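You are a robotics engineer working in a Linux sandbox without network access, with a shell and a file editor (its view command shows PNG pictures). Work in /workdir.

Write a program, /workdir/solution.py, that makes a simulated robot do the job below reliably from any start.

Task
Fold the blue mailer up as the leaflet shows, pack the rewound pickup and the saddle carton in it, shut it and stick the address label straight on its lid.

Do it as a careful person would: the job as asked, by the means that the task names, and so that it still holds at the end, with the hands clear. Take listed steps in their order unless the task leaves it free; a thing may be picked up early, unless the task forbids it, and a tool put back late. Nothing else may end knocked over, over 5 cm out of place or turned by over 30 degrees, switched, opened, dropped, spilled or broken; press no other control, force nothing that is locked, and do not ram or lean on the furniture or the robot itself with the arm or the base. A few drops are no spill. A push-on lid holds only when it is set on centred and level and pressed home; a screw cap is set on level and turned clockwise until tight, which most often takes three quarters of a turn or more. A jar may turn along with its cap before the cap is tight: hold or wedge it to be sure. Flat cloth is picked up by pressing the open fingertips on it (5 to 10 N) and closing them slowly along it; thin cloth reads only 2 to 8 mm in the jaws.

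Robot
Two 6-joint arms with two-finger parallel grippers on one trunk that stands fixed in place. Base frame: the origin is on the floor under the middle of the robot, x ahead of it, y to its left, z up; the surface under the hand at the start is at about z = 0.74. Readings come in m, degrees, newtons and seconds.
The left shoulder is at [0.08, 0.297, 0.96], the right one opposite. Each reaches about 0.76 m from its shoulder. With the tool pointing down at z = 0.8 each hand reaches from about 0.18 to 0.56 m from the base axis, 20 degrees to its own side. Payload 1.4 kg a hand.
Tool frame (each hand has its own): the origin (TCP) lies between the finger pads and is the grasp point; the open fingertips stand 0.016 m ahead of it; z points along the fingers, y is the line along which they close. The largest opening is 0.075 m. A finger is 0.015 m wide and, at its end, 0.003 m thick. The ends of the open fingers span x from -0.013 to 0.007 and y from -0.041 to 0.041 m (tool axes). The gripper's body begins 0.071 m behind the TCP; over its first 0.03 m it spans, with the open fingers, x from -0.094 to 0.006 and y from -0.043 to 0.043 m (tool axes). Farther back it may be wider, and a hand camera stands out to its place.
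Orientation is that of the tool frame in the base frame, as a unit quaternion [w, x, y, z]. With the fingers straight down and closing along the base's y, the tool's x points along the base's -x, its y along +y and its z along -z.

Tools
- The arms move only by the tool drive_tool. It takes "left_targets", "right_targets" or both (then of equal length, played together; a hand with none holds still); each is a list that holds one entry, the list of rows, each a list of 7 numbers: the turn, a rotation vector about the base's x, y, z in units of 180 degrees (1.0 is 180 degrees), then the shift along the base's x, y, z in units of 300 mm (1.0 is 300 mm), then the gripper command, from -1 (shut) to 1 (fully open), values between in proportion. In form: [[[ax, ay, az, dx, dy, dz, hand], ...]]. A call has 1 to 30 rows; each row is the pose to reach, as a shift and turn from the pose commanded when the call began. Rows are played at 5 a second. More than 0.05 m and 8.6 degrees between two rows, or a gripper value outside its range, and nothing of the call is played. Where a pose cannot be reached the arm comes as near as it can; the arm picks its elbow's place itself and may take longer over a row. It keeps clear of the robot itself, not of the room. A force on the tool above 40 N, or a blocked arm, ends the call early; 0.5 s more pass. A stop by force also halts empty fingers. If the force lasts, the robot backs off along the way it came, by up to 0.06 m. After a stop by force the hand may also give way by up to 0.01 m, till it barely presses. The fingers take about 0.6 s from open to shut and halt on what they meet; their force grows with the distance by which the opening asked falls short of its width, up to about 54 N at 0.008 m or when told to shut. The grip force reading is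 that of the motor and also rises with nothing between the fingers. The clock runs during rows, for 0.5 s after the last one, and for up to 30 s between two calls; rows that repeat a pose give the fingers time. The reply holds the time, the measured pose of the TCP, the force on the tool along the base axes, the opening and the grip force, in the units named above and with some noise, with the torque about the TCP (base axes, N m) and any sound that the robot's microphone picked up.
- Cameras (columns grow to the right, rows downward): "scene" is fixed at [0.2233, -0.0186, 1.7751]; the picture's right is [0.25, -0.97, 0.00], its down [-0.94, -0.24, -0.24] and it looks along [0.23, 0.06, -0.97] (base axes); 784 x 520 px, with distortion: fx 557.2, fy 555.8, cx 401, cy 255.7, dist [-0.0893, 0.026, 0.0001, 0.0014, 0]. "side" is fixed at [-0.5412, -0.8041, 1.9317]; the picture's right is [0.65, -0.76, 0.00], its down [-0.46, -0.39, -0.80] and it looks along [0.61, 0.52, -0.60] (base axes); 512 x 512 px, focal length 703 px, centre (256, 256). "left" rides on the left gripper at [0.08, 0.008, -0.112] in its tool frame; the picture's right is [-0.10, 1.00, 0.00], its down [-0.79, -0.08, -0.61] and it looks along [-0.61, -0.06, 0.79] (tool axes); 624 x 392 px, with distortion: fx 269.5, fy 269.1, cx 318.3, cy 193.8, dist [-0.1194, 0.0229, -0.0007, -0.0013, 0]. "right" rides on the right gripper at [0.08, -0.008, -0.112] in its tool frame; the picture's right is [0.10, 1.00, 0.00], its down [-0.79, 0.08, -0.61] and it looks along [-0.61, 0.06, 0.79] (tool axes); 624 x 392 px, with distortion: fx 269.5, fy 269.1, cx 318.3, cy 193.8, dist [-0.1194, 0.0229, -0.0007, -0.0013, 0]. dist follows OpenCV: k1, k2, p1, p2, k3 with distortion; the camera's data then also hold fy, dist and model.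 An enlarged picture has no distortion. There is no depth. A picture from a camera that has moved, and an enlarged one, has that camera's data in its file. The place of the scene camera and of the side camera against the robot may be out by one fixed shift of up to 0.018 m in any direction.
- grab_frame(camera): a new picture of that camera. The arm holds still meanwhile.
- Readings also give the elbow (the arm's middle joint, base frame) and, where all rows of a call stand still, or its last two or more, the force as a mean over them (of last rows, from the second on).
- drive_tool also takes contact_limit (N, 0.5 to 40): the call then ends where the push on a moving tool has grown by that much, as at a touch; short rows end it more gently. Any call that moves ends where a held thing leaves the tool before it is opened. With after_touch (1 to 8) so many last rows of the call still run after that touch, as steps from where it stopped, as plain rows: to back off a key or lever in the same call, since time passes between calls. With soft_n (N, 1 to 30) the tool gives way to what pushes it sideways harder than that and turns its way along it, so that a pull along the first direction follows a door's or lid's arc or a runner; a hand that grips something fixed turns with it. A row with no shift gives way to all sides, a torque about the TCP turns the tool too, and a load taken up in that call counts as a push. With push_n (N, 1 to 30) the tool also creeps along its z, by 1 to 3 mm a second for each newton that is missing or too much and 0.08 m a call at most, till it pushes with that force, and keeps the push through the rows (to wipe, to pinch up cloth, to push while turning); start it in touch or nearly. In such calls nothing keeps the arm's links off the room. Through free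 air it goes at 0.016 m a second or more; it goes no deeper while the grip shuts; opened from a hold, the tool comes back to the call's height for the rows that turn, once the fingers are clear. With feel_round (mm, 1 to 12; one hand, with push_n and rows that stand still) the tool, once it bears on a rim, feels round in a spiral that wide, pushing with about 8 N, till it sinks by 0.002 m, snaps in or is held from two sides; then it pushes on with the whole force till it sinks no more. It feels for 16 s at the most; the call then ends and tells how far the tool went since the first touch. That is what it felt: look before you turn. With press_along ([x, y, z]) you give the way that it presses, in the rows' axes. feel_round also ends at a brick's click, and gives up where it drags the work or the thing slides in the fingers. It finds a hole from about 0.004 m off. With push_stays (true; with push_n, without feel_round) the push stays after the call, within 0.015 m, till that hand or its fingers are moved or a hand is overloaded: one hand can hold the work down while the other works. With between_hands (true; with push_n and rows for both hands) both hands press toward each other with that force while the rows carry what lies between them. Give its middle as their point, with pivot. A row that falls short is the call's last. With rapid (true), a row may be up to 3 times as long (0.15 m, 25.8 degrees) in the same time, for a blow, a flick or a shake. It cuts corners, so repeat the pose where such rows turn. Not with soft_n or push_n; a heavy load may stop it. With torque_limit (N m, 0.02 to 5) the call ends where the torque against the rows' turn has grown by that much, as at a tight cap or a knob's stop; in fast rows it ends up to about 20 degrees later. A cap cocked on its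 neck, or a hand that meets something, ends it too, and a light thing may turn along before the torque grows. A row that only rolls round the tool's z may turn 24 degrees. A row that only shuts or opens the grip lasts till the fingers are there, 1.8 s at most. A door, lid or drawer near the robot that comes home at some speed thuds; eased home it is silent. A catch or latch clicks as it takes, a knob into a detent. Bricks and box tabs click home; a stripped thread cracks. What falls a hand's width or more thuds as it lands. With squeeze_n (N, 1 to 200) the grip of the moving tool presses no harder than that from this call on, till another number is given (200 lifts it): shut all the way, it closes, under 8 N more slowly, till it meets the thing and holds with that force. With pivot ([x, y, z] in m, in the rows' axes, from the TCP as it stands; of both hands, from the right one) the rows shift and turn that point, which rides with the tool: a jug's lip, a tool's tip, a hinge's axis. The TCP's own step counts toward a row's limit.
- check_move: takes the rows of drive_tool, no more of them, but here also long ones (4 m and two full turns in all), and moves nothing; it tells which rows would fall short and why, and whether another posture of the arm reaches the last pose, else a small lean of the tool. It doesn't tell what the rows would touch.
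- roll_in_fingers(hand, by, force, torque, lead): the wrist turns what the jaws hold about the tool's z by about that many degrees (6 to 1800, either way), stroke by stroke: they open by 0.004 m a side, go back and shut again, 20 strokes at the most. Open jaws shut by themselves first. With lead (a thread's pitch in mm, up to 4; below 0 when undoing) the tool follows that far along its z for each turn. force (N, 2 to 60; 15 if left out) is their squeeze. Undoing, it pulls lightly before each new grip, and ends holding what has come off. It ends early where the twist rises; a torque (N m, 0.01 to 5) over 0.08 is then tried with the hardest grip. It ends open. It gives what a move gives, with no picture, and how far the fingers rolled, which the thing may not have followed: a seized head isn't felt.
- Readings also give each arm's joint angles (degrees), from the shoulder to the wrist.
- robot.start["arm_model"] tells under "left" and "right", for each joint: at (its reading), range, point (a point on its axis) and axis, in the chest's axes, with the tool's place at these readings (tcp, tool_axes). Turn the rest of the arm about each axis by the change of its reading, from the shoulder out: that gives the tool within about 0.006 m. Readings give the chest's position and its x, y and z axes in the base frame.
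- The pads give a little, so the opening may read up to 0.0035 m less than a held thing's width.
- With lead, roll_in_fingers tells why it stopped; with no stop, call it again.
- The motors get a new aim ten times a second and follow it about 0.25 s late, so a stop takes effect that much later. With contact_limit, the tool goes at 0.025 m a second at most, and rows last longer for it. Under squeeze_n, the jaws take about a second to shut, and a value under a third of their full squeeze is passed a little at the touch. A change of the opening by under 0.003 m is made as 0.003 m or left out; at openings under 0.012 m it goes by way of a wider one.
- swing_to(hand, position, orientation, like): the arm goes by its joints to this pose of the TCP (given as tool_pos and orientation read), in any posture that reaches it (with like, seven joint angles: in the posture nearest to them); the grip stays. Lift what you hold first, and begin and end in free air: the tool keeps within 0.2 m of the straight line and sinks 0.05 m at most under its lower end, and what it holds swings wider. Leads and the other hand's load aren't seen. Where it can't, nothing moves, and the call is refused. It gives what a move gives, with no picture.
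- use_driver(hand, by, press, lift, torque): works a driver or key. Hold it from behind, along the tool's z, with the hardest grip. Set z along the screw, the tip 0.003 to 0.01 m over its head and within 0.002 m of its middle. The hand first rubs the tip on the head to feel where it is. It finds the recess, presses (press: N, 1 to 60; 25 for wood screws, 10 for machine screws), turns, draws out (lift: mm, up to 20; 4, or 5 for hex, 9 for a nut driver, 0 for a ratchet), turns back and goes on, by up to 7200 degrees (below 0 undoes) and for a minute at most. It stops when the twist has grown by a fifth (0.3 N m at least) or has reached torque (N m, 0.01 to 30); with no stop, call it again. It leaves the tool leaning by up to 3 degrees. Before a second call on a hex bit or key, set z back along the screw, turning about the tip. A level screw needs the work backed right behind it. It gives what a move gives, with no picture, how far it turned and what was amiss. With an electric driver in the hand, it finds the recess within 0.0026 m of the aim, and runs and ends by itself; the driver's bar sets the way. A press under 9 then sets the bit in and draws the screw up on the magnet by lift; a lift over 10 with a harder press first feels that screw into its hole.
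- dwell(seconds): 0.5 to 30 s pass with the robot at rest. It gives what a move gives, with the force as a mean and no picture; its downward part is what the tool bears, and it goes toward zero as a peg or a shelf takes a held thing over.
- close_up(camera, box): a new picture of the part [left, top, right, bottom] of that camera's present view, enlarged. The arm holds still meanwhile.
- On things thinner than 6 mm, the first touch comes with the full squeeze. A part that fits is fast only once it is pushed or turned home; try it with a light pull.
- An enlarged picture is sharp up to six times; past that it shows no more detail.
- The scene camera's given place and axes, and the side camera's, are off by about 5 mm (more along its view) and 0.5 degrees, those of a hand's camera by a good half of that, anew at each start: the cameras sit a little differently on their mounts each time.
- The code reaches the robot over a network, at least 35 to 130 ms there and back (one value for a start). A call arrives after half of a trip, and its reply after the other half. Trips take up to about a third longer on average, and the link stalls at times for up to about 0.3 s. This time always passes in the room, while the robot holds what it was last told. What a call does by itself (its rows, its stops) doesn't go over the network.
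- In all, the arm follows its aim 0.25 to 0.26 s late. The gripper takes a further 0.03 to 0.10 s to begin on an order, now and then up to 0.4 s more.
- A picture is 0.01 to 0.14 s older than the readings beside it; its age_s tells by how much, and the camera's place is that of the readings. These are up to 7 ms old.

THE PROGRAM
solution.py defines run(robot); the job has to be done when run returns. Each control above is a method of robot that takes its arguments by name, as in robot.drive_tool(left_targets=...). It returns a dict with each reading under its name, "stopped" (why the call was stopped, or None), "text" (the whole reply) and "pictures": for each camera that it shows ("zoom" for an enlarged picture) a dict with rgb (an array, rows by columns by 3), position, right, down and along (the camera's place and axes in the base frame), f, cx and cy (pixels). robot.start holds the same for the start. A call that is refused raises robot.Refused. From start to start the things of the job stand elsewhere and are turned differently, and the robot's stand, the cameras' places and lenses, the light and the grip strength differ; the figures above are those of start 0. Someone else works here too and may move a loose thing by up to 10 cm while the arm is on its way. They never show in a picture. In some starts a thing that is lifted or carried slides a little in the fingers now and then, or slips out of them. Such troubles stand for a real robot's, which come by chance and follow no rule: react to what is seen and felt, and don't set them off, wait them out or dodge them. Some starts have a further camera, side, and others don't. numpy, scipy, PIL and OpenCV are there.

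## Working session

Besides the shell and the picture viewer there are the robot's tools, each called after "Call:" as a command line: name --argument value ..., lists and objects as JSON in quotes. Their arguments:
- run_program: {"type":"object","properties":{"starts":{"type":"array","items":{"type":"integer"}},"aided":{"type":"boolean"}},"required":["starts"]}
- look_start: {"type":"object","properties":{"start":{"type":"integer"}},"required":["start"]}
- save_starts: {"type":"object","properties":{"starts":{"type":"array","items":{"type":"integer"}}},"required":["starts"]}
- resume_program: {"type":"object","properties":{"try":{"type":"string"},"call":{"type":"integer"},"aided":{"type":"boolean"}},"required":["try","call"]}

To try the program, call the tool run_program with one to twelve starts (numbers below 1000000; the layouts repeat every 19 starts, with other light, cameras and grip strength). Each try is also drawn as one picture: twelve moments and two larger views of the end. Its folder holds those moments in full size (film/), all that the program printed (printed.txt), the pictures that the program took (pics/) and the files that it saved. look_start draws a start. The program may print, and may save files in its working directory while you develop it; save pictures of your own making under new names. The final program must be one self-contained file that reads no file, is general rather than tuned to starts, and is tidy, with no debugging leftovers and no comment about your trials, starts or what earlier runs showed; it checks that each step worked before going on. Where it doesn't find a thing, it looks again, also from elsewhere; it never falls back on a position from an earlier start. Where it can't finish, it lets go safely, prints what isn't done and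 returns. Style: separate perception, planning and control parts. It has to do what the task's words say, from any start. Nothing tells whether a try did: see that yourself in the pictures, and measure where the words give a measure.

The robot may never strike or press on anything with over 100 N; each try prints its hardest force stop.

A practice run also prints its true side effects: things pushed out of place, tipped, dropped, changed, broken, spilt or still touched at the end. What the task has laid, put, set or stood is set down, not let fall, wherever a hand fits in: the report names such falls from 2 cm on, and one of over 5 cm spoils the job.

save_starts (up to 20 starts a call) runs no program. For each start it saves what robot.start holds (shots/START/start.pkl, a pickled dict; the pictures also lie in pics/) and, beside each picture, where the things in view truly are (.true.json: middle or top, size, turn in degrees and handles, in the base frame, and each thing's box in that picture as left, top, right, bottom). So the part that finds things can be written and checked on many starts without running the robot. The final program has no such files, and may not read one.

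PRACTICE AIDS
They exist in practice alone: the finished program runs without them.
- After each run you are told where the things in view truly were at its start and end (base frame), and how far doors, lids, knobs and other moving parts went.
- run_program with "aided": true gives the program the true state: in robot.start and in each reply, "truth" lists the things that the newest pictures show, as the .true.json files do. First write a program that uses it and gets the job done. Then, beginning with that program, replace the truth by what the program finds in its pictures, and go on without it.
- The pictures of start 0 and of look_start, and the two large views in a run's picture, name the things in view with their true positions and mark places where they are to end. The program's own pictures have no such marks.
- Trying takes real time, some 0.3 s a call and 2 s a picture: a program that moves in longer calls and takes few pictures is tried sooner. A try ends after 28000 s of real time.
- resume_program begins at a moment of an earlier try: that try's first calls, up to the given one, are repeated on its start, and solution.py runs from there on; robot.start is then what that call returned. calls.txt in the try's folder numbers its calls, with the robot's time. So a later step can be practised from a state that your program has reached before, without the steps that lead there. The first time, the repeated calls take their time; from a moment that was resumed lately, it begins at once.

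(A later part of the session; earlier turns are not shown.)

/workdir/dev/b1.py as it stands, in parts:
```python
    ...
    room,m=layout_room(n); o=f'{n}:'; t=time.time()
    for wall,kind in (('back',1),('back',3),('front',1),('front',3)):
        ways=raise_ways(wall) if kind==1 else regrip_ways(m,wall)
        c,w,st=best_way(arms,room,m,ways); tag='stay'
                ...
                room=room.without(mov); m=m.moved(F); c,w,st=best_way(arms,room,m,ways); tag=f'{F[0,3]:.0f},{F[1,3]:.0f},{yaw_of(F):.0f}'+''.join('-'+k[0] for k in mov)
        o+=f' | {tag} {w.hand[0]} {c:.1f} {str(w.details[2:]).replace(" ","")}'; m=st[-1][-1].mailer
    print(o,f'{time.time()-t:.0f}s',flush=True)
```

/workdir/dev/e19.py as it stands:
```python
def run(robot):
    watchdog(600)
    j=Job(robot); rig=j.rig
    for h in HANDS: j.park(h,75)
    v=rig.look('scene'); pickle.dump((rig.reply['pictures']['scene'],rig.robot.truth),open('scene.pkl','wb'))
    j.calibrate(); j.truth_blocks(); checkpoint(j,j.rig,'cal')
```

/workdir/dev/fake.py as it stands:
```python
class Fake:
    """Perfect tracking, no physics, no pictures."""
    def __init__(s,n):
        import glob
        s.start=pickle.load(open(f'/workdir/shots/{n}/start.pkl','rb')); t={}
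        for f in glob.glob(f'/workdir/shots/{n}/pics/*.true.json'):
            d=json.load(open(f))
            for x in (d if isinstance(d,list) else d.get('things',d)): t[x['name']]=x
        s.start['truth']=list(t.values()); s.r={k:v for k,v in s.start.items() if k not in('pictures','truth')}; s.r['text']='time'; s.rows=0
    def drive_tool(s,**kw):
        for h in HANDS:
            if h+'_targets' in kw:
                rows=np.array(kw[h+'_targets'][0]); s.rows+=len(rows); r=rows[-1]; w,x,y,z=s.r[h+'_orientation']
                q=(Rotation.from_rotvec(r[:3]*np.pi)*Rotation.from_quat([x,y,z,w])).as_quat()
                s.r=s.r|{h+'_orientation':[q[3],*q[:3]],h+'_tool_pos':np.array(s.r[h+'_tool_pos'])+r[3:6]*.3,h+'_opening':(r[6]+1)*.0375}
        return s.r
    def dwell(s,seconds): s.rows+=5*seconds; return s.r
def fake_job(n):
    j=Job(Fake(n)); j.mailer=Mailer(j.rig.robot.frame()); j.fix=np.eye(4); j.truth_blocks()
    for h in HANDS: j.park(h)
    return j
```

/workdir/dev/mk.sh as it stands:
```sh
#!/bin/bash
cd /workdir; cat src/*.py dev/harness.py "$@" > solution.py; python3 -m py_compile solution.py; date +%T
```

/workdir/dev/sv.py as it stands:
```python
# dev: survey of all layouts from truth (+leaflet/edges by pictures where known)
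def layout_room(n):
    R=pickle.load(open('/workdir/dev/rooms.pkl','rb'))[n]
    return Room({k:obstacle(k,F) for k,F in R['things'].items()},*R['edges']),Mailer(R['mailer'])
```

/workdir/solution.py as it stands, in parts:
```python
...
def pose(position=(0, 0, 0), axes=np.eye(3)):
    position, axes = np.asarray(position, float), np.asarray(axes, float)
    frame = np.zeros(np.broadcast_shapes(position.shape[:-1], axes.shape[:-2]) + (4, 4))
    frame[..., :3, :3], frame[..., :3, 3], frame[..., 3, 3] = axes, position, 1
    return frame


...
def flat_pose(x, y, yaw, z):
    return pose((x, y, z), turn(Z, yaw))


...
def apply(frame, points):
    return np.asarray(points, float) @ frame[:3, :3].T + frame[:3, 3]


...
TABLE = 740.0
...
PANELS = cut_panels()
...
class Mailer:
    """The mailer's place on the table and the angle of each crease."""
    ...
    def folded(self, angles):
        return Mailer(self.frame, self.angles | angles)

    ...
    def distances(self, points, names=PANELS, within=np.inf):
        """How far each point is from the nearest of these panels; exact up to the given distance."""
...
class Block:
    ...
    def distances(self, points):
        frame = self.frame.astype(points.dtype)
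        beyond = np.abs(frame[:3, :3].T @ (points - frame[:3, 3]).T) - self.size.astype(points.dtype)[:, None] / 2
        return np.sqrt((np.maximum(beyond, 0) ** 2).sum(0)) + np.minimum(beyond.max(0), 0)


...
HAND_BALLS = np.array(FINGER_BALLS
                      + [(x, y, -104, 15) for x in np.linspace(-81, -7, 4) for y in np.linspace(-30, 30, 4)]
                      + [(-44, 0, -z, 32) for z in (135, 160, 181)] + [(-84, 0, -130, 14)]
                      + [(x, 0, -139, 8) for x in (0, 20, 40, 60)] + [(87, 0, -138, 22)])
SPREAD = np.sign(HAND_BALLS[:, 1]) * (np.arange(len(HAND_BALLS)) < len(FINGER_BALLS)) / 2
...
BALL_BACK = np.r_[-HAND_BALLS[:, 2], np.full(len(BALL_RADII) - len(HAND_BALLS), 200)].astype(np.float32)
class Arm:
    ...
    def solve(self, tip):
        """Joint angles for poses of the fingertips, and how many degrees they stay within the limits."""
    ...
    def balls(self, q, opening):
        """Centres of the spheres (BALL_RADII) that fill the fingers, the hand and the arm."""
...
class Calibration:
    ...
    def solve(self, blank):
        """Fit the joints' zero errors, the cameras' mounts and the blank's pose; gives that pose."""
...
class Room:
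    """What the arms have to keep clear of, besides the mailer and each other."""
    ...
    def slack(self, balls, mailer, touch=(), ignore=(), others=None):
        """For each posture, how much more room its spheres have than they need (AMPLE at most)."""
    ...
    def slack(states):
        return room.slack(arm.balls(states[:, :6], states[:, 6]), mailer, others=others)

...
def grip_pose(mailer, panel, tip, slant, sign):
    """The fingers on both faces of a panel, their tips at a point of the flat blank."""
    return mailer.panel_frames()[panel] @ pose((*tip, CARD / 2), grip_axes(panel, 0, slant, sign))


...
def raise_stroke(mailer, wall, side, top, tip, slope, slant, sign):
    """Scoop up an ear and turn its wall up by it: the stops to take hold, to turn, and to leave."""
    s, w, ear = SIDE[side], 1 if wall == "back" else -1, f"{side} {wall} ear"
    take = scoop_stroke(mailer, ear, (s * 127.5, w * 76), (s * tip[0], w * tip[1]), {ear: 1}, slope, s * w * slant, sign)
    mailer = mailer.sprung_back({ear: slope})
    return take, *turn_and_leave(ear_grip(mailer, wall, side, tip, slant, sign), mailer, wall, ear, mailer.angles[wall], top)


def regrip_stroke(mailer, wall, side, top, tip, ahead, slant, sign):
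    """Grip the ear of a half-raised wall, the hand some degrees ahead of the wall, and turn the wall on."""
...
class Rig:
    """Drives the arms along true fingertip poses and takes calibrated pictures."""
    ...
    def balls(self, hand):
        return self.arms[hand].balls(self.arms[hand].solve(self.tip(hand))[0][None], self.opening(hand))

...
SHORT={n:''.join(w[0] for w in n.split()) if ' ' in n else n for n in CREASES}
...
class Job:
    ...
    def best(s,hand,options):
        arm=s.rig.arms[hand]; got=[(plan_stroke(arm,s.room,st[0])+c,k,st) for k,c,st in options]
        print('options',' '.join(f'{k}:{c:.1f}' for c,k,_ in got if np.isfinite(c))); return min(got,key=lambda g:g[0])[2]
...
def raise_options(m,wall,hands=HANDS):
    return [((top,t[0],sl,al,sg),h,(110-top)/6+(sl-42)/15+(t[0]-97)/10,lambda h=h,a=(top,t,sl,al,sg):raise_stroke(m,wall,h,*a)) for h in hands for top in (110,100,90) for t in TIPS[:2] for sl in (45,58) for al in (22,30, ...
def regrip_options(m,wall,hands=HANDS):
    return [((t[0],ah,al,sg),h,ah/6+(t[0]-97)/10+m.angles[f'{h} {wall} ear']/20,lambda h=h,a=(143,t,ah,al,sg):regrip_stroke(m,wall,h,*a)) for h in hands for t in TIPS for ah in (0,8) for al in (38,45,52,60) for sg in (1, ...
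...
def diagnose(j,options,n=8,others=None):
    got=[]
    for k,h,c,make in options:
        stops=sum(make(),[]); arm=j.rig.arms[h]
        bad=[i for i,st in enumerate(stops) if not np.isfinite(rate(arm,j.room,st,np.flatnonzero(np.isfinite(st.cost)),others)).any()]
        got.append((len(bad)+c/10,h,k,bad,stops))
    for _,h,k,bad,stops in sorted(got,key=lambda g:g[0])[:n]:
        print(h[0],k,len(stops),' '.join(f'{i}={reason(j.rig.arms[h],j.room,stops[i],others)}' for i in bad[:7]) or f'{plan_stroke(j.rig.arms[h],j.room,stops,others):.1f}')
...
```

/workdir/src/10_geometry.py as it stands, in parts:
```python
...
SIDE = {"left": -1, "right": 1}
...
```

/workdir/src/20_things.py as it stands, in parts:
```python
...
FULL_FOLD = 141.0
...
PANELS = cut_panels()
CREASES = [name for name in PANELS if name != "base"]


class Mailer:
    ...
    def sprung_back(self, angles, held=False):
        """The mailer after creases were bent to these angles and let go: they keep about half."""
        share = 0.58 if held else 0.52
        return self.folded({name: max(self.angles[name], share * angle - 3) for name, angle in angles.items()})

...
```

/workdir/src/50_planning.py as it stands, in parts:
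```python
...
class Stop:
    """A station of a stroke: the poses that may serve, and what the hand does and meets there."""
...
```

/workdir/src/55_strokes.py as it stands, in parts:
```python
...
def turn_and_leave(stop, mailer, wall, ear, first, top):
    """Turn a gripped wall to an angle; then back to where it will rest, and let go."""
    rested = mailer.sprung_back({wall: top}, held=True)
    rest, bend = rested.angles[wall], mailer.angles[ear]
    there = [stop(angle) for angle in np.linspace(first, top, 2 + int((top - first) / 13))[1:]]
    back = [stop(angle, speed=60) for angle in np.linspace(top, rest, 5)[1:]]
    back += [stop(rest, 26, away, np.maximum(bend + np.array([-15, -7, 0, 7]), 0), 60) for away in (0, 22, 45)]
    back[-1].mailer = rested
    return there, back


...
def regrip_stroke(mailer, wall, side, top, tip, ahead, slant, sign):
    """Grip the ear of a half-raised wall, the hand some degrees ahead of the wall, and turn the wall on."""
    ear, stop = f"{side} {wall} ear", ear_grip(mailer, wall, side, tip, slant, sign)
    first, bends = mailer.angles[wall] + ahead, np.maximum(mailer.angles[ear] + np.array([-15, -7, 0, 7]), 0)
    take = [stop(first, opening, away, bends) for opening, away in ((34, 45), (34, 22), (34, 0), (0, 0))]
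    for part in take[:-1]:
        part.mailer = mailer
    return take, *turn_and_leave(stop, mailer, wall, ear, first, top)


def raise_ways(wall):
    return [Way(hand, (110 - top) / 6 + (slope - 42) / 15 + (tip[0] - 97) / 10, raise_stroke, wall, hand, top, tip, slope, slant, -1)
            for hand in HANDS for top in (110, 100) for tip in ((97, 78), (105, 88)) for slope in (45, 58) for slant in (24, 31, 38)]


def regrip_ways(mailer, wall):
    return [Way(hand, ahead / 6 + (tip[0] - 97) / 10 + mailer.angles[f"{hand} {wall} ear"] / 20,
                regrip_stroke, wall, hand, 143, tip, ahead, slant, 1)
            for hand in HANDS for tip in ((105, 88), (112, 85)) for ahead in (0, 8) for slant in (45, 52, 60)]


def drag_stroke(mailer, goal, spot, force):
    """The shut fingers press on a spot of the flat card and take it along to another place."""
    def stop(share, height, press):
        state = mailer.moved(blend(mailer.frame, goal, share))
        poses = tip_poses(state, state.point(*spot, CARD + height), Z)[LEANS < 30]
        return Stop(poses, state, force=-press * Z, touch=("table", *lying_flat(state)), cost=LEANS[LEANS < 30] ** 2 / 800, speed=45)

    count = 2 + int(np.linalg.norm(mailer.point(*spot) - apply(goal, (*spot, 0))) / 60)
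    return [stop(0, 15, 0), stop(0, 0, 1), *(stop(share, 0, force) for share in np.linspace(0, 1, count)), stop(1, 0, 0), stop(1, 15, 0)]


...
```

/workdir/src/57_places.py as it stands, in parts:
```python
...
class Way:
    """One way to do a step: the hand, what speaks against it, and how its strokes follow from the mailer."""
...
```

```bash
cd /workdir && cat > dev/b2.py <<'E'
import sys
exec(open('/workdir/solution.py').read()); exec(open('/workdir/dev/fake.py').read()); exec(open('/workdir/dev/sv.py').read())
j=fake_job(10); j.room=Room()
for wall,P in (('back',(320,0,-75)),('back',(280,0,-90)),('front',(380,0,-110))):
    j.mailer=Mailer(flat_pose(*P,TABLE)); t=time.time(); print(wall,P)
    diagnose(j,raise_options(j.mailer,wall,['left']),6); print(time.time()-t)
for wall,P in (('back',(340,0,-105)),('front',(340,0,-80))):
    j.mailer=Mailer(flat_pose(*P,TABLE),{'back':57} if wall=='back' else {'back':84,'front':57}); t=time.time(); print(wall,P)
    diagnose(j,regrip_options(j.mailer,wall,['left']),6); print(time.time()-t)
E
timeout 500 python3 dev/b2.py
```

```text
back (320, 0, -75)
l (110, 105, 45, 30, -1) 26 3.0
l (110, 105, 58, 30, -1) 26 3.0
l (100, 105, 45, 30, -1) 25 2.5
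l (100, 105, 58, 30, -1) 25 2.4
l (90, 105, 45, 30, -1) 24 1.7
l (90, 105, 58, 30, -1) 24 1.6
4.405367136001587
back (280, 0, -90)
l (110, 105, 45, 30, -1) 26 3.0
l (110, 105, 58, 30, -1) 26 2.9
l (100, 105, 45, 30, -1) 25 2.4
l (100, 105, 58, 30, -1) 25 2.4
l (90, 105, 45, 30, -1) 24 1.4
l (90, 105, 58, 30, -1) 24 1.3
4.854494333267212
front (380, 0, -110)
l (100, 105, 45, 38, -1) 25 1.2
l (100, 105, 58, 38, -1) 25 1.3
l (90, 105, 45, 38, -1) 24 0.9
l (90, 105, 58, 38, -1) 24 1.0
l (110, 105, 45, 38, -1) 26 18=li:-5b74
l (110, 105, 58, 38, -1) 26 18=li:-5b74
4.288240671157837
back (340, 0, -105)
l (105, 8, 52, 1) 18 0.8
l (105, 8, 45, 1) 18 10=table:-11b104
l (105, 8, 60, 1) 18 0=j3:4
l (112, 8, 45, 1) 18 10=table:-13b104
l (112, 8, 52, 1) 18 10=table:-3b104
l (112, 8, 60, 1) 18 0=j3:4
2.3261899948120117
front (340, 0, -80)
l (105, 0, 52, -1) 18 0=j2:-10 1=j2:-6 2=j2:-2 3=j2:-2 9=lw:-13b138 11=lw:-9b138 15=j5:2
l (112, 0, 38, 1) 18 0=j2:-11 1=j2:-8 2=j2:-4 3=j2:-4 9=lw:-11b74 10=lw:-13b74 11=lw:-5b74
l (112, 0, 52, -1) 18 0=j2:-10 1=j2:-7 2=j2:-3 3=j2:-3 9=lw:-14b138 10=table:-3b104 11=lw:-9b138
l (105, 8, 52, -1) 18 0=j2:-3 1=j2:-1 2=j5:0 3=j5:0 9=lw:-12b138 11=lw:-9b138 15=j5:2
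l (112, 8, 38, 1) 18 0=j2:-4 1=j2:-2 2=j2:0 3=j2:0 9=lw:-13b74 10=lw:-13b74 11=lw:-5b74
l (112, 8, 45, -1) 18 0=j2:-2 1=j2:-0 2=j2:3 3=j2:3 9=lw:-4b138 10=table:-13b104 11=lw:-5b138
2.3877599239349365
```

```bash
cd /workdir && cat > dev/b3.py <<'E'
import sys
exec(open('/workdir/solution.py').read()); exec(open('/workdir/dev/fake.py').read())
arm=Rig(Fake(10)).arms['left']; room=Room()
angles=np.array([30,40,50,60,70,80,90,100,110,120,130,141])
for yaw in (-130,-110,-90,-70,-50):
  print('yaw',yaw,'cols y=-150..150: lowest start, slant, sign, min joint slack')
  for x in (260,300,340,380,420):
    o=''
    for y in (-150,-75,0,75,150):
        m=Mailer(flat_pose(x,y,yaw,TABLE)); best=(999,0,0,0)
        for al in (-45,-30,-15,0,15,30,45):
            for sg in (1,-1):
                T=np.array([grip_pose(m.folded({'front':A}),'front',(35*np.sign(al or 1),-92),al,sg) for A in angles]); q,js=arm.solve(T)
                ok=(js>6)&(room.slack(arm.balls(q,0),m,('table','front'),('front','left front ear','right front ear'))>0)
                if ok[-1]:
                    i=len(ok)-np.argmin(np.r_[ok[::-1],False]); best=min(best,(angles[i],-js[i:].min(),al,sg))
        o+=f' | {best[0]:3d} {best[2]:3d} {best[3]:2d} {-best[1]:2.0f}' if best[0]<999 else ' |      -       '
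    print(' ',x,o)
E
timeout 500 python3 dev/b3.py
```

```text
yaw -130 cols y=-150..150: lowest start, slant, sign, min joint slack
  260  |      -        |      -        |      -        |      -        |      -       
  300  |      -        |      -        |      -        |      -        |      -       
  340  |      -        |      -        |      -        |      -        |      -       
  380  |      -        |      -        |      -        |      -        |      -       
  420  |      -        |      -        |      -        |      -        |      -       
yaw -110 cols y=-150..150: lowest start, slant, sign, min joint slack
  260  |      -        |  90 -45  1  9 |  80 -30 -1  9 |  80 -30 -1 10 |  80 -30 -1 10
  300  |      -        |      -        |      -        |      -        |      -       
  340  |      -        |      -        |      -        |      -        |      -       
  380  |      -        |      -        |      -        |      -        |      -       
  420  |      -        |      -        |      -        |      -        |      -       
yaw -90 cols y=-150..150: lowest start, slant, sign, min joint slack
  260  | 100 -30  1 21 | 100 -30  1 23 | 100 -30  1 26 | 100 -30  1 22 | 100 -30 -1 21
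  300  |  90 -45  1 15 |  90 -30  1 17 |  90 -45  1 17 |  90 -45  1 19 |  80 -30 -1 11
  340  |  70 -45  1 14 |  70 -45  1 15 |  70 -45  1 17 |  70 -30 -1  8 |  70 -30 -1  7
  380  |      -        |  60 -45  1 16 |  60 -45  1 10 |      -        |      -       
  420  |      -        |      -        |      -        |      -        |      -       
yaw -70 cols y=-150..150: lowest start, slant, sign, min joint slack
  260  | 110 -15  1 25 | 110 -15  1 26 | 110 -15  1 28 |  90   0  1 10 |  90   0  1 13
  300  | 100 -45  1 25 | 100 -15  1 27 | 100 -15  1 27 | 100 -30  1 24 | 100 -30  1 24
  340  |  80 -45  1 23 |  80 -30  1 21 |  80 -30  1 22 |  80 -30  1 25 |  80 -30  1 15
  380  |  60 -30  1 21 |  60 -30  1 21 |  60 -30  1 22 |  60 -30  1 21 |  60 -30  1  8
  420  |  60 -45  1 19 |  60 -30  1 20 |  60 -30  1 18 |  60 -45  1 15 |  70 -45  1 13
yaw -50 cols y=-150..150: lowest start, slant, sign, min joint slack
  260  | 141 -45  1 31 | 100   0  1 24 | 100   0  1 28 | 100   0  1 30 |  80  15  1  8
  300  | 120 -15  1 28 | 120 -15  1 26 |  80   0  1 19 |  80   0  1 19 |  80   0  1 17
  340  |  90 -15  1 27 |  90 -15  1 26 |  90 -15  1 26 |  70   0  1  7 |  70   0  1  6
  380  |  70 -45  1 38 |  70 -45  1 31 |  70 -15  1 26 |  70 -15  1 28 |  70 -15  1 23
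  420  |  50 -30  1 28 |  50 -15  1 25 |  50 -15  1 26 |  50 -15  1 22 |  50 -30  1 23
```

```bash
cd /workdir && cat > dev/b4.py <<'E'
import sys
exec(open('/workdir/solution.py').read()); exec(open('/workdir/dev/fake.py').read())
arm=Rig(Fake(10)).arms['left']; room=Room(); hb=len(HAND_BALLS)
def own(st):
    best=(-99,'')
    for P in st.poses:
        c=apply(P,HAND_BALLS[:,:3]+np.outer(SPREAD*st.opening,Y)); r=HAND_BALLS[:,3]; far=BALL_BACK[:hb]>25
        d={SHORT.get(n,n):(st.mailer.distances(c,[n])-r)[far] for n in PANELS if n not in st.ignore and n not in st.touch}; d['T']=(c[:,2]-r-TABLE)[far]
        n=min(d,key=lambda n:d[n].min()); best=max(best,(d[n].min(),f'{n}{BALL_BACK[:hb][far][d[n].argmin()]:.0f}'))
    return best
m=Mailer(pose((0,0,TABLE)))
for tip in ((105,88),(110,80),(114,88),(108,95)):
  for al in (10,15,20,25,30,35):
    o=f'{tip} {al}'
    for top in (80,90,100):
        parts=raise_stroke(m,'back','left',top,tip,45,al,-1)
        for i,p in enumerate(parts):
            if i or top==80: d=min(own(s) for s in p); o+=f' {"tub"[i]}:{d[0]:.0f}{d[1]}'
        o+=' |'
    print(o)
print()
m=m.folded({'back':45})
for tip in ((105,88),(112,85),(95,92),(75,88)):
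  for al in (50,56,62,68,74):
    parts=regrip_stroke(m,'back','left',143,tip,20,al,1); print(tip,al,[ '%.0f%s'%min(own(s) for s in p) for p in parts])
E
timeout 500 python3 dev/b4.py
```

```text
(105, 88) 10 t:22T27 u:-19T138 b:5T138 | u:-46T138 b:-19T138 | u:-46T138 b:-43T138 |
(105, 88) 15 t:21T27 u:-5T138 b:20T138 | u:-33T138 b:-5T138 | u:-32T138 b:-29T138 |
(105, 88) 20 t:21T27 u:9T138 b:14lw47 | u:-19T138 b:9T138 | u:-19T138 b:-15T138 |
(105, 88) 25 t:19lw74 u:23T138 b:11lw47 | u:-5T138 b:11lw47 | u:-5T138 b:-1T138 |
(105, 88) 30 t:13T74 u:23lw74 b:12lw47 | u:9T138 b:12lw47 | u:3lw47 b:12lw47 |
(105, 88) 35 t:7T74 u:15lw74 b:10lw47 | u:15lw74 b:10lw47 | u:1lw47 b:10lw47 |
(110, 80) 10 t:22T27 u:-26T138 b:-1T138 | u:-54T138 b:-26T138 | u:-53T138 b:-50T138 |
(110, 80) 15 t:21T27 u:-12T138 b:13T138 | u:-41T138 b:-12T138 | u:-40T138 b:-37T138 |
(110, 80) 20 t:21T27 u:2T138 b:21lw60 | u:-27T138 b:2T138 | u:-27T138 b:-23T138 |
(110, 80) 25 t:20T27 u:16T138 b:16lw60 | u:-13T138 b:15lw60 | u:-13T138 b:-9T138 |
(110, 80) 30 t:15lw74 u:27lw74 b:10lw74 | u:1T138 b:10lw74 | u:1T138 b:5T138 |
(110, 80) 35 t:8lw74 u:18lw74 b:11lw74 | u:16T138 b:11lw74 | u:3lw74 b:11lw74 |
(114, 88) 10 t:22T27 u:-18T138 b:8T138 | u:-46T138 b:-17T138 | u:-46T138 b:-42T138 |
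(114, 88) 15 t:21T27 u:-4T138 b:22T138 | u:-33T138 b:-3T138 | u:-32T138 b:-29T138 |
(114, 88) 20 t:21T27 u:10T138 b:22lw47 | u:-19T138 b:11T138 | u:-19T138 b:-15T138 |
(114, 88) 25 t:20T27 u:24T138 b:16lw47 | u:-5T138 b:16lw47 | u:-5T138 b:-1T138 |
(114, 88) 30 t:19T27 u:31lw74 b:13T138 | u:9T138 b:14T138 | u:9T138 b:13T138 |
(114, 88) 35 t:13T74 u:23lw74 b:12lw47 | u:23lw74 b:12lw47 | u:6T138 b:12lw47 |
(108, 95) 10 t:22T27 u:-12T138 b:13T138 | u:-39T138 b:-11T138 | u:-39T138 b:-36T138 |
(108, 95) 15 t:21T27 u:2T138 b:18lw47 | u:-26T138 b:3T138 | u:-25T138 b:-22T138 |
(108, 95) 20 t:21T27 u:16T138 b:14lw47 | u:-12T138 b:14lw47 | u:-12T138 b:-8T138 |
(108, 95) 25 t:20T27 u:29lw27 b:10lw47 | u:2T138 b:10lw47 | u:2T138 b:6T138 |
(108, 95) 30 t:15T74 u:26lw27 b:11lw47 | u:16T138 b:11lw47 | u:3lw47 b:11lw47 |
(108, 95) 35 t:9T74 u:21lw74 b:10lw47 | u:21lw74 b:10lw47 | u:1lw60 b:10lw47 |

(105, 88) 50 ['21T74', '1T104', '14T74']
(105, 88) 56 ['19lw47', '9T104', '19lw47']
(105, 88) 62 ['5tuck138', '5tuck138', '5tuck138']
(105, 88) 68 ['-12tuck138', '-12tuck138', '-12tuck138']
(105, 88) 74 ['-21tuck138', '-22tuck138', '-21tuck138']
(112, 85) 50 ['18T74', '-1T104', '11T74']
(112, 85) 56 ['23lid138', '7T104', '21T74']
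(112, 85) 62 ['11tuck138', '11tuck138', '11tuck138']
(112, 85) 68 ['-6tuck138', '-6tuck138', '-6tuck138']
(112, 85) 74 ['-22tuck138', '-22tuck138', '-22tuck138']
(95, 92) 50 ['13lw36', '3li74', '13lw36']
(95, 92) 56 ['9lw47', '9lw36', '9lw36']
(95, 92) 62 ['-4tuck138', '-4tuck138', '-4tuck138']
(95, 92) 68 ['-19tuck138', '-19tuck138', '-19tuck138']
(95, 92) 74 ['-20tuck138', '-22tuck138', '-20tuck138']
(75, 88) 50 ['-1lw47', '-2li104', '3lw36']
(75, 88) 56 ['-7tuck138', '-7tuck138', '-7tuck138']
(75, 88) 62 ['-21tuck138', '-22tuck138', '-21tuck138']
(75, 88) 68 ['-19tuck138', '-22tuck138', '-19tuck138']
(75, 88) 74 ['-17tuck138', '-22tuck138', '-17tuck138']
```

```bash
cd /workdir && python3 - <<'E'
p='src/55_strokes.py'; s=open(p).read()
a=s.index('def raise_ways'); b=s.index('def drag_stroke')
s=s[:a]+'''def tilt_stroke(mailer, top, along, ahead, slant, sign):
    """Grip the half-raised front wall by its top edge, the hand some degrees ahead of it, and tilt it on."""
    def stop(angle, opening=0.0, away=0.0, speed=45, holds=None):
        state = mailer.folded({"front": angle if holds is None else holds})
        centre = grip_pose(state, "front", (along, -93), slant, sign)[:3, 3]
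        axes = grip_pose(mailer.folded({"front": angle}), "front", (along, -93), slant, sign)[:3, :3]
        return Stop(pose(centre, axes) @ pose(-away * Z), state, opening, touch=("table", *EARS["front"]), ignore=("front",), speed=speed)

    now, rest = mailer.angles["front"], mailer.sprung_back({"front": top}, held=True).angles["front"]
    take = [stop(now + ahead, 46, away, holds=now) for away in (40, 20, 0)] + [stop(now + ahead)]
    there = [stop(angle) for angle in np.linspace(now + ahead, top, 6)[1:]]
    back = [stop(angle, speed=60) for angle in np.linspace(top, rest, 5)[1:]]
    return take, there, back + [stop(rest + 8, 30, away, 60, rest) for away in (0, 20, 40)]


def raise_ways(wall):
    slants = (31, 34) if wall == "back" else (33, 38)
    return [Way(hand, (100 - top) / 10, raise_stroke, wall, hand, top, (109, 88), 45, slant, SIDE[hand])
            for hand in HANDS for top in (100, 88) for slant in slants]


def overfold_ways(mailer, wall):
    if wall == "front":
        return [Way(hand, ahead / 20, tilt_stroke, 143, SIDE[hand] * 35, ahead, SIDE[hand] * slant, sign)
                for hand in HANDS for ahead in (10, 22, 35) for slant in (0, 20, 40) for sign in (1, -1)]
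    return [Way(hand, ahead / 15 + mailer.angles[f"{hand} back ear"] / 20, regrip_stroke, wall, hand, 143, (111, 85), ahead, slant, -SIDE[hand])
            for hand in HANDS for ahead in (8, 18, 28) for slant in (55, 59)]


'''+s[b:]
s=s.replace('''    take = [stop(first, opening, away, bends) for opening, away in ((34, 45), (34, 22), (34, 0), (0, 0))]
    for part in take[:-1]:
        part.mailer = mailer
''','''    take = [stop(first, opening, away, bends) for opening, away in ((40, 45), (40, 22), (40, 0), (0, 0))]
    for part in take[:-1]:
        part.mailer = mailer
        part.poses[:, :3, 3] += stop(mailer.angles[wall], bends=bends[:1]).pose[:3, 3] - take[-1].pose[:3, 3]
''')
open(p,'w').write(s)
p='src/20_things.py'; s=open(p).read()
s=s.replace('''CREASES = [name for name in PANELS if name != "base"]
''','''CREASES = [name for name in PANELS if name != "base"]
EARS = {wall: [f"{side} {wall} ear" for side in SIDE] for wall in ("front", "back")}
''')
open(p,'w').write(s)
p='dev/b1.py'; s=open(p).read()
s=s.replace("regrip_ways(m,wall)","overfold_ways(m,wall)").replace("(('back',1),('back',3),('front',1),('front',3))","eval(os.environ['ORD'])").replace(" {str(w.details[2:]).replace(\" \",\"\")}","")
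open(p,'w').write(s)
E
dev/mk.sh dev/cal.py dev/e19.py
export ORD="(('back',1),('back',3),('front',1),('front',3))"
(timeout 400 python3 dev/b1.py 0 1 2 3 4 5 6 7 8 9 > /tmp/o1 2>&1 &  timeout 400 python3 dev/b1.py 10 11 12 13 14 15 16 17 18 > /tmp/o2 2>&1; wait); cat /tmp/o1 /tmp/o2
```

```text
21:53:33
0: | stay l 4.0 | 320,60,-80 r 1.4 | 420,140,-80 r 0.9 NONE 26s
1: | 300,-80,-90 l 2.6 | 300,-80,-110 l 2.2 | 360,-120,-110 l 1.3 NONE 29s
2: | 300,80,-70 l 2.4 | stay r 1.2 | 340,80,-50 r 1.1 NONE 26s
3: | stay l 2.3 | 420,-120,-100 r 2.2 | stay l 2.2 NONE 22s
4: | 280,-60,-80 l 1.9 | 340,20,-70 r 1.7 | 400,40,-60 r 0.9 NONE 30s
5: | 320,100,-100 r 1.9 | stay l 1.3 | 400,-20,-100 l 0.9 NONE 31s
6: | stay l 2.1 | 340,-40,-70 r 1.9 | 380,-20,-60 r 1.0 NONE 31s
7: | 260,-40,-90 l 1.9 | 300,60,-70 r 1.1 | 340,100,-50 r 0.9 NONE 30s
8: | 280,-40,-80 l 2.1 | 300,100,-70-p r 1.2 | 340,140,-60-c r 0.9 NONE 55s
9: | 260,-40,-90 l 1.9 | 300,-60,-110 l 2.1 | 380,-120,-110 l 0.9 NONE 31s
10: | 340,-120,-80 l 2.3 | 300,-80,-80 r 2.2 | 360,-40,-60 r 0.9 NONE 29s
11: | stay l 2.3 | 300,-40,-60 r 2.4 | 320,-40,-50 r 1.0 NONE 25s
12: | 320,-80,-80 l 2.3 | 300,-100,-110 l 2.8 | 380,-120,-110 l 0.9 NONE 26s
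13: | 340,-120,-80-p l 1.9 | 320,-180,-90 r 1.1 | 380,-160,-110 l 0.9 NONE 30s
14: | 260,-80,-90 l 2.2 | 300,-80,-110 l 2.2 | 360,-80,-120 l 0.9 NONE 30s
15: | 300,40,-80 l 2.1 | 280,80,-70 r 1.2 | 340,140,-50 r 1.0 NONE 34s
16: | stay l 1.9 | 340,0,-80 r 1.2 | 400,-40,-100 l 1.2 NONE 29s
17: | 340,-20,-110 r 2.0 | stay l 1.7 | 360,-40,-110 l 1.3 NONE 27s
18: | stay l 2.2 | 340,-20,-100 l 2.2 | 340,-20,-120 l 0.9 NONE 26s
```

```bash
cd /workdir && export ORD="(('front',1),('front',3),('back',1),('back',3))"
(timeout 400 python3 dev/b1.py 0 1 2 3 4 5 6 7 8 9 > /tmp/o1 2>&1 &  timeout 400 python3 dev/b1.py 10 11 12 13 14 15 16 17 18 > /tmp/o2 2>&1; wait); cat /tmp/o1 /tmp/o2
```

```text
0: | stay r 2.0 | stay l 2.2 | stay l 4.0 | 320,60,-80 r 1.4 4s
1: | 340,20,-130-c l 2.0 | 320,140,-90-p r 2.9 | 320,120,-100 r 1.9 | stay l 1.2 17s
2: | 360,40,-110 l 1.3 | stay r 1.6 | 320,80,-110 r 2.2 | stay l 1.7 11s
3: | 340,-100,-60 r 1.3 | 340,-160,-90 l 1.7 | 320,-140,-80 l 2.3 | 340,-100,-110 l 3.1 15s
4: | 320,-40,-130 l 1.3 NONE 19s
5: | 340,140,-120-p l 1.0 | 380,100,-120 r 1.6 | 340,140,-120 r 2.2 | 340,140,-90 l 1.1 17s
6: | 380,-120,-110 l 1.1 | 340,-80,-110 r 2.1 | 320,-60,-100 r 2.0 | 340,-80,-110 l 1.9 22s
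7: | 320,20,-130 l 0.9 NONE 21s
8: | 340,40,-120-c l 0.9 | 360,60,-130 r 1.6 | 300,120,-110 r 2.3 | stay l 1.7 12s
9: | 320,60,-130-c l 1.0 | 360,60,-130 r 1.6 | 360,120,-130 r 2.5 | 300,0,-110 l 1.2 20s
10: | 340,-100,-120 l 0.9 | stay r 2.3 | 360,-40,-120 r 2.2 | 340,-120,-110 l 1.7 10s
11: | 340,-160,-120 l 2.4 | stay r 2.6 | 280,-120,-90 l 2.3 | 300,-40,-60 r 2.4 14s
12: | 380,0,-120-p l 0.9 | stay r 1.6 | 360,60,-110 r 1.9 | stay l 2.4 9s
13: | stay l 0.9 | 380,-100,-110 r 1.5 | 340,-160,-80-p l 1.9 | 340,-20,-80 r 1.1 11s
14: | 340,-60,-130 l 1.1 | stay r 2.2 | 300,0,-100 r 2.0 | 320,-60,-100 l 1.1 12s
15: | 300,60,-130 l 0.9 | 340,100,-130 r 2.2 | 320,120,-110 r 1.9 | stay l 2.0 14s
16: | 360,-60,-110 l 1.3 | stay r 1.7 | 340,-60,-80 l 1.9 | 340,0,-80 r 1.2 19s
17: | stay l 0.9 | 380,-100,-130 r 1.5 | 340,-20,-110 r 2.0 | stay l 1.7 7s
18: | 360,20,-120-c l 0.9 | stay r 2.1 | 340,80,-110 r 1.9 | stay l 1.8 16s
```

```bash
cd /workdir && export ORD="(('back',1),('front',1),('front',3),('back',3))"
(timeout 400 python3 dev/b1.py 0 1 2 3 4 5 6 7 8 9 > /tmp/o1 2>&1 &  timeout 400 python3 dev/b1.py 10 11 12 13 14 15 16 17 18 > /tmp/o2 2>&1; wait); cat /tmp/o1 /tmp/o2
```

```text
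0: | stay l 4.0 | stay r 2.0 NONE 21s
1: | 300,-80,-90 l 2.6 | 340,-140,-120 l 0.9 NONE 29s
2: | 300,80,-70 l 2.4 | 340,80,-50 r 1.1 NONE 27s
3: | stay l 2.3 | 420,-100,-70 r 1.1 NONE 26s
4: | 280,-60,-80 l 1.9 | 320,-60,-130 l 0.9 NONE 25s
5: | 320,100,-100 r 1.9 | 340,140,-60 r 0.9 NONE 26s
6: | stay l 2.1 | 380,-20,-60 r 1.0 NONE 24s
7: | 260,-40,-90 l 1.9 | 380,0,-110 l 0.9 NONE 25s
8: | 280,-40,-80 l 2.1 | 380,0,-110-c l 0.9 NONE 30s
9: | 260,-40,-90 l 1.9 | 360,-100,-120 l 0.9 NONE 26s
10: | 340,-120,-80 l 2.3 | 380,-80,-110 l 0.9 NONE 29s
11: | stay l 2.3 | 320,-40,-50 r 1.0 NONE 28s
12: | 320,-80,-80 l 2.3 | 340,-60,-130 l 1.1 NONE 26s
13: | 340,-120,-80-p l 1.9 | 400,-100,-100 l 0.9 NONE 29s
14: | 260,-80,-90 l 2.2 | 320,-80,-130 l 0.9 NONE 26s
15: | 300,40,-80 l 2.1 | 340,0,-120 l 0.9 NONE 24s
16: | stay l 1.9 | 420,-60,-100 l 0.9 NONE 24s
17: | 340,-20,-110 r 2.0 | 360,-40,-110 l 1.3 NONE 24s
18: | stay l 2.2 | 320,-60,-130 l 0.9 NONE 22s
```

```bash
cd /workdir && cat > dev/b5.py <<'E'
import sys
exec(open('/workdir/dev/b4.py').read().split('m=Mailer')[0])
for back in (45,55,84):
  m=Mailer(pose((0,0,TABLE)),{'back':back,'front':55})
  for along in (-35,-65):
    print(back,along,[ (al,sg,'%.0f%s'%min(own(s) for s in tilt_stroke(m,143,along,20,al,sg)[1])) for al in (-20,-30,-40,-50) for sg in (1,-1)])
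  for tip in ((95,92),(111,85)):
    print(back,tip,[ (al,sg,'%.0f%s'%min(own(s) for s in regrip_stroke(m,'front','left',143,tip,20,al,sg)[1])) for al in (38,45,52,60) for sg in (1,-1)])
E
timeout 500 python3 dev/b5.py
```

```text
45 -35 [(-20, 1, '4lid104'), (-20, -1, '8back104'), (-30, 1, '3lid104'), (-30, -1, '9lbe104'), (-40, 1, '3lid104'), (-40, -1, '1li104'), (-50, 1, '3lid104'), (-50, -1, '-12li104')]
45 -65 [(-20, 1, '4lid104'), (-20, -1, '9lbe104'), (-30, 1, '3lid104'), (-30, -1, '10lbe104'), (-40, 1, '3lid104'), (-40, -1, '1li104'), (-50, 1, '3lw104'), (-50, -1, '-12li104')]
45 (95, 92) [(38, 1, '7lw104'), (38, -1, '-13T104'), (45, 1, '3lw104'), (45, -1, '-3T104'), (52, 1, '3lw104'), (52, -1, '5li74'), (60, 1, '3lw104'), (60, -1, '15li74')]
45 (111, 85) [(38, 1, '9T138'), (38, -1, '-17T104'), (45, 1, '9lw104'), (45, -1, '-8T104'), (52, 1, '4lw104'), (52, -1, '2T104'), (60, 1, '4lw104'), (60, -1, '12T104')]
55 -35 [(-20, 1, '-19lid181'), (-20, -1, '-4lw181'), (-30, 1, '-16lw181'), (-30, -1, '-2lid138'), (-40, 1, '-14lid104'), (-40, -1, '-2lid138'), (-50, 1, '-13lid104'), (-50, -1, '-12li104')]
55 -65 [(-20, 1, '-16lw181'), (-20, -1, '-1lid138'), (-30, 1, '-14lid104'), (-30, -1, '-2lid138'), (-40, 1, '-14lid104'), (-40, -1, '-2lw138'), (-50, 1, '-13lw104'), (-50, -1, '-12li104')]
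55 (95, 92) [(38, 1, '-3lw104'), (38, -1, '-13T104'), (45, 1, '-13lw104'), (45, -1, '-3T104'), (52, 1, '-14lw104'), (52, -1, '-2lw138'), (60, 1, '-13lw104'), (60, -1, '-2lw138')]
55 (111, 85) [(38, 1, '9T138'), (38, -1, '-17T104'), (45, 1, '-0lw104'), (45, -1, '-8T104'), (52, 1, '-12lw104'), (52, -1, '1lw138'), (60, 1, '-11lw104'), (60, -1, '0lw138')]
84 -35 [(-20, 1, '-32lid135'), (-20, -1, '-21lw160'), (-30, 1, '-30lid135'), (-30, -1, '-14lw104'), (-40, 1, '-26lw135'), (-40, -1, '-14tuck138'), (-50, 1, '-23lw160'), (-50, -1, '-14lw138')]
84 -65 [(-20, 1, '-32lid135'), (-20, -1, '-15lid138'), (-30, 1, '-30lw135'), (-30, -1, '-13tuck138'), (-40, 1, '-26lw135'), (-40, -1, '-7lw138'), (-50, 1, '-15lw104'), (-50, -1, '-12li104')]
84 (95, 92) [(38, 1, '-10lw74'), (38, -1, '-13T104'), (45, 1, '-14lw104'), (45, -1, '-3T104'), (52, 1, '-14lw104'), (52, -1, '0lw138'), (60, 1, '-26lw135'), (60, -1, '-4lw138')]
84 (111, 85) [(38, 1, '-5lw74'), (38, -1, '-17T104'), (45, 1, '-9lw104'), (45, -1, '-8T104'), (52, 1, '-14lw104'), (52, -1, '-2lw138'), (60, 1, '-15lw104'), (60, -1, '-7lw138')]
```

```bash
cd /workdir && python3 - <<'E'
p='src/55_strokes.py'; s=open(p).read()
s=s.replace('''        state = mailer.folded({"front": angle if holds is None else holds})
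''','''        state = mailer.folded({"front": angle if holds is None else holds, "back": max(mailer.angles["back"] - 8, 0)})
''')
s=s.replace('''    return take, there, back + [stop(rest + 8, 30, away, 60, rest) for away in (0, 20, 40)]''','''    back += [stop(rest + 8, 30, away, 60, rest) for away in (0, 20, 40)]
    back[-1].mailer = mailer.folded({"front": rest})
    return take, there, back''')
s=s.replace("rested = mailer.sprung_back({wall: top}, held=True)","rested = mailer.sprung_back({wall: top}, held=top > FULL_FOLD)")
s=s.replace("share = 0.58 if held","share = 0.58 if held")
s=s.replace("for hand in HANDS for ahead in (10, 22, 35) for slant in (0, 20, 40) for sign in (1, -1)]","for hand in HANDS for ahead in (12, 25, 38) for slant in (10, 25, 38) for sign in (1, -1)]")
s=s.replace("for ahead in (8, 18, 28) for slant in (55, 59)","for ahead in (12, 22, 32) for slant in (55, 59)")
open(p,'w').write(s)
E
dev/mk.sh dev/cal.py dev/e19.py
export ORD="(('back',1),('front',1),('front',3),('back',3))"
(timeout 400 python3 dev/b1.py 0 1 2 3 4 5 6 7 8 9 > /tmp/o1 2>&1 &  timeout 400 python3 dev/b1.py 10 11 12 13 14 15 16 17 18 > /tmp/o2 2>&1; wait); cat /tmp/o1 /tmp/o2
```

```text
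22:07:03
0: | stay l 4.0 | stay r 2.0 | 440,20,-50 l 1.4 | 420,40,-80 l 2.7 7s
1: | 300,-80,-90 l 2.6 | 340,40,-120 l 0.9 | 440,100,-120-c r 1.4 | 360,100,-110 l 2.5 23s
2: | 280,60,-80 l 2.2 | 360,100,-60 r 0.9 NONE 22s
3: | stay l 2.3 | 400,-100,-70 r 1.0 | stay l 1.3 | 440,-120,-100 r 2.4 8s
4: | 280,-60,-80 l 1.9 | 320,-60,-130 l 0.9 | 400,60,-120-c r 2.2 | stay l 4.0 18s
5: | 320,100,-100 r 1.9 | 340,140,-60 r 0.9 NONE 22s
6: | stay l 2.1 | 380,-20,-60 r 1.1 | 440,-80,-50 l 1.5 | 320,-40,-80 r 1.7 15s
7: | 260,-40,-90 l 1.9 | 380,0,-110 l 0.9 | 400,-20,-130-p r 2.9 | 340,40,-110 l 2.5 16s
8: | 280,-40,-80 l 2.1 | 380,0,-110-c l 0.9 | 420,120,-120 r 1.4 | stay l 4.0 13s
9: | 260,-40,-90 l 1.9 | 340,-100,-120 l 0.9 | 420,0,-130-c r 2.0 | 300,0,-110 l 2.4 19s
10: | 340,-120,-80 l 2.3 | 360,-100,-120 l 0.9 | 440,-60,-130 r 1.2 | 440,-60,-100 r 2.1 12s
11: | stay l 2.4 | 320,-40,-50 r 1.0 | 440,-160,-50 l 1.2 | 300,-40,-60 r 2.7 12s
12: | 320,-80,-80 l 2.3 | 400,-40,-110 l 2.1 | 440,0,-130 r 1.3 | 400,-20,-120 l 3.9 10s
13: | 340,-120,-80-p l 1.9 | 400,-100,-100 l 0.9 | 400,-80,-50 l 2.5 | 340,20,-80 r 1.4 14s
14: | 260,-80,-90 l 2.2 | 360,-100,-120 l 0.9 NONE 21s
15: | 300,40,-80 l 2.1 | 340,0,-120 l 0.9 | 420,20,-130 r 2.0 | 340,40,-110 l 2.5 12s
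16: | stay l 1.9 | 420,-60,-100 l 0.9 | 440,40,-130 r 1.4 | 340,-40,-100 l 2.4 11s
17: | 340,-20,-110 r 2.0 | 360,-40,-110 l 1.3 NONE 21s
18: | stay l 2.2 | 320,-60,-130 l 0.9 | 440,60,-130-c r 1.4 | 340,40,-110 l 2.5 17s
```

```bash
cd /workdir && sed -i 's/"back": max(mailer.angles\["back"\] - 8, 0)/"back": max(mailer.angles["back"] - 15, 0)/' src/55_strokes.py && dev/mk.sh dev/cal.py dev/e19.py
export ORD="(('back',1),('front',1),('front',3),('back',3))"
(timeout 400 python3 dev/b1.py 0 1 2 3 4 5 6 7 8 9 > /tmp/o1 2>&1 &  timeout 400 python3 dev/b1.py 10 11 12 13 14 15 16 17 18 > /tmp/o2 2>&1; wait); cat /tmp/o1 /tmp/o2
```

```text
22:10:18
0: | stay l 4.0 | stay r 2.0 | 440,20,-50 l 1.3 | 420,40,-80 l 2.7 7s
1: | 300,-80,-90 l 2.6 | 340,40,-120 l 0.9 | 360,80,-110 r 2.3 | stay l 2.5 16s
2: | 280,60,-80 l 2.2 | 360,100,-60 r 0.9 | 420,40,-50 l 1.9 | 320,100,-70 r 2.0 14s
3: | stay l 2.3 | 400,-100,-70 r 1.0 | stay l 1.2 | 440,-120,-100 r 2.4 8s
4: | 280,-60,-80 l 1.9 | 320,-60,-130 l 0.9 | 360,-60,-50 l 2.5 | 340,20,-80 r 1.4 13s
5: | 320,100,-100 r 1.9 | 340,140,-60 r 0.9 | 440,40,-50 l 1.1 | 360,100,-90 l 1.6 13s
6: | stay l 2.1 | 380,-20,-60 r 1.1 | stay l 2.5 | 320,-40,-80 r 1.7 11s
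7: | 260,-40,-90 l 1.9 | 380,0,-110 l 0.9 | 400,20,-120 r 1.8 | stay l 3.9 10s
8: | 280,-40,-80 l 2.1 | 380,0,-110-c l 0.9 | 420,20,-120 r 1.2 | stay l 3.9 11s
9: | 260,-40,-90 l 1.9 | 340,-100,-120 l 0.9 | 420,40,-120-c r 1.1 | stay l 3.9 18s
10: | 340,-120,-80 l 2.3 | 360,-100,-120 l 0.9 | 440,-20,-120 r 1.1 | 440,-40,-100 r 2.0 13s
11: | stay l 2.4 | 320,-40,-50 r 1.0 | 440,-160,-50 l 1.2 | 300,-40,-60 r 2.7 13s
12: | 320,-80,-80 l 2.3 | 400,-40,-110 l 2.1 | 440,-40,-120 r 1.2 | 420,-40,-110 l 3.8 10s
13: | 340,-120,-80-p l 1.9 | 400,-100,-100 l 0.9 | 420,-80,-70 l 1.6 | 340,20,-80 r 1.4 15s
14: | 260,-80,-90 l 2.2 | 360,-100,-120 l 0.9 | 420,0,-60 l 1.3 | 380,0,-80 r 2.0 13s
15: | 300,40,-80 l 2.1 | 340,0,-120 l 0.9 | 420,20,-130 r 1.7 | 340,40,-110 l 2.5 12s
16: | stay l 1.9 | 420,-60,-100 l 0.9 | 440,-40,-130 r 1.1 | 340,-40,-100 l 2.4 11s
17: | 340,-20,-110 r 2.0 | 360,-40,-110 l 1.3 | 400,-80,-70 l 1.3 | stay r 3.1 9s
18: | stay l 2.2 | 320,-60,-130 l 0.9 | 440,60,-130-c r 1.1 | 340,40,-110 l 2.5 15s
```

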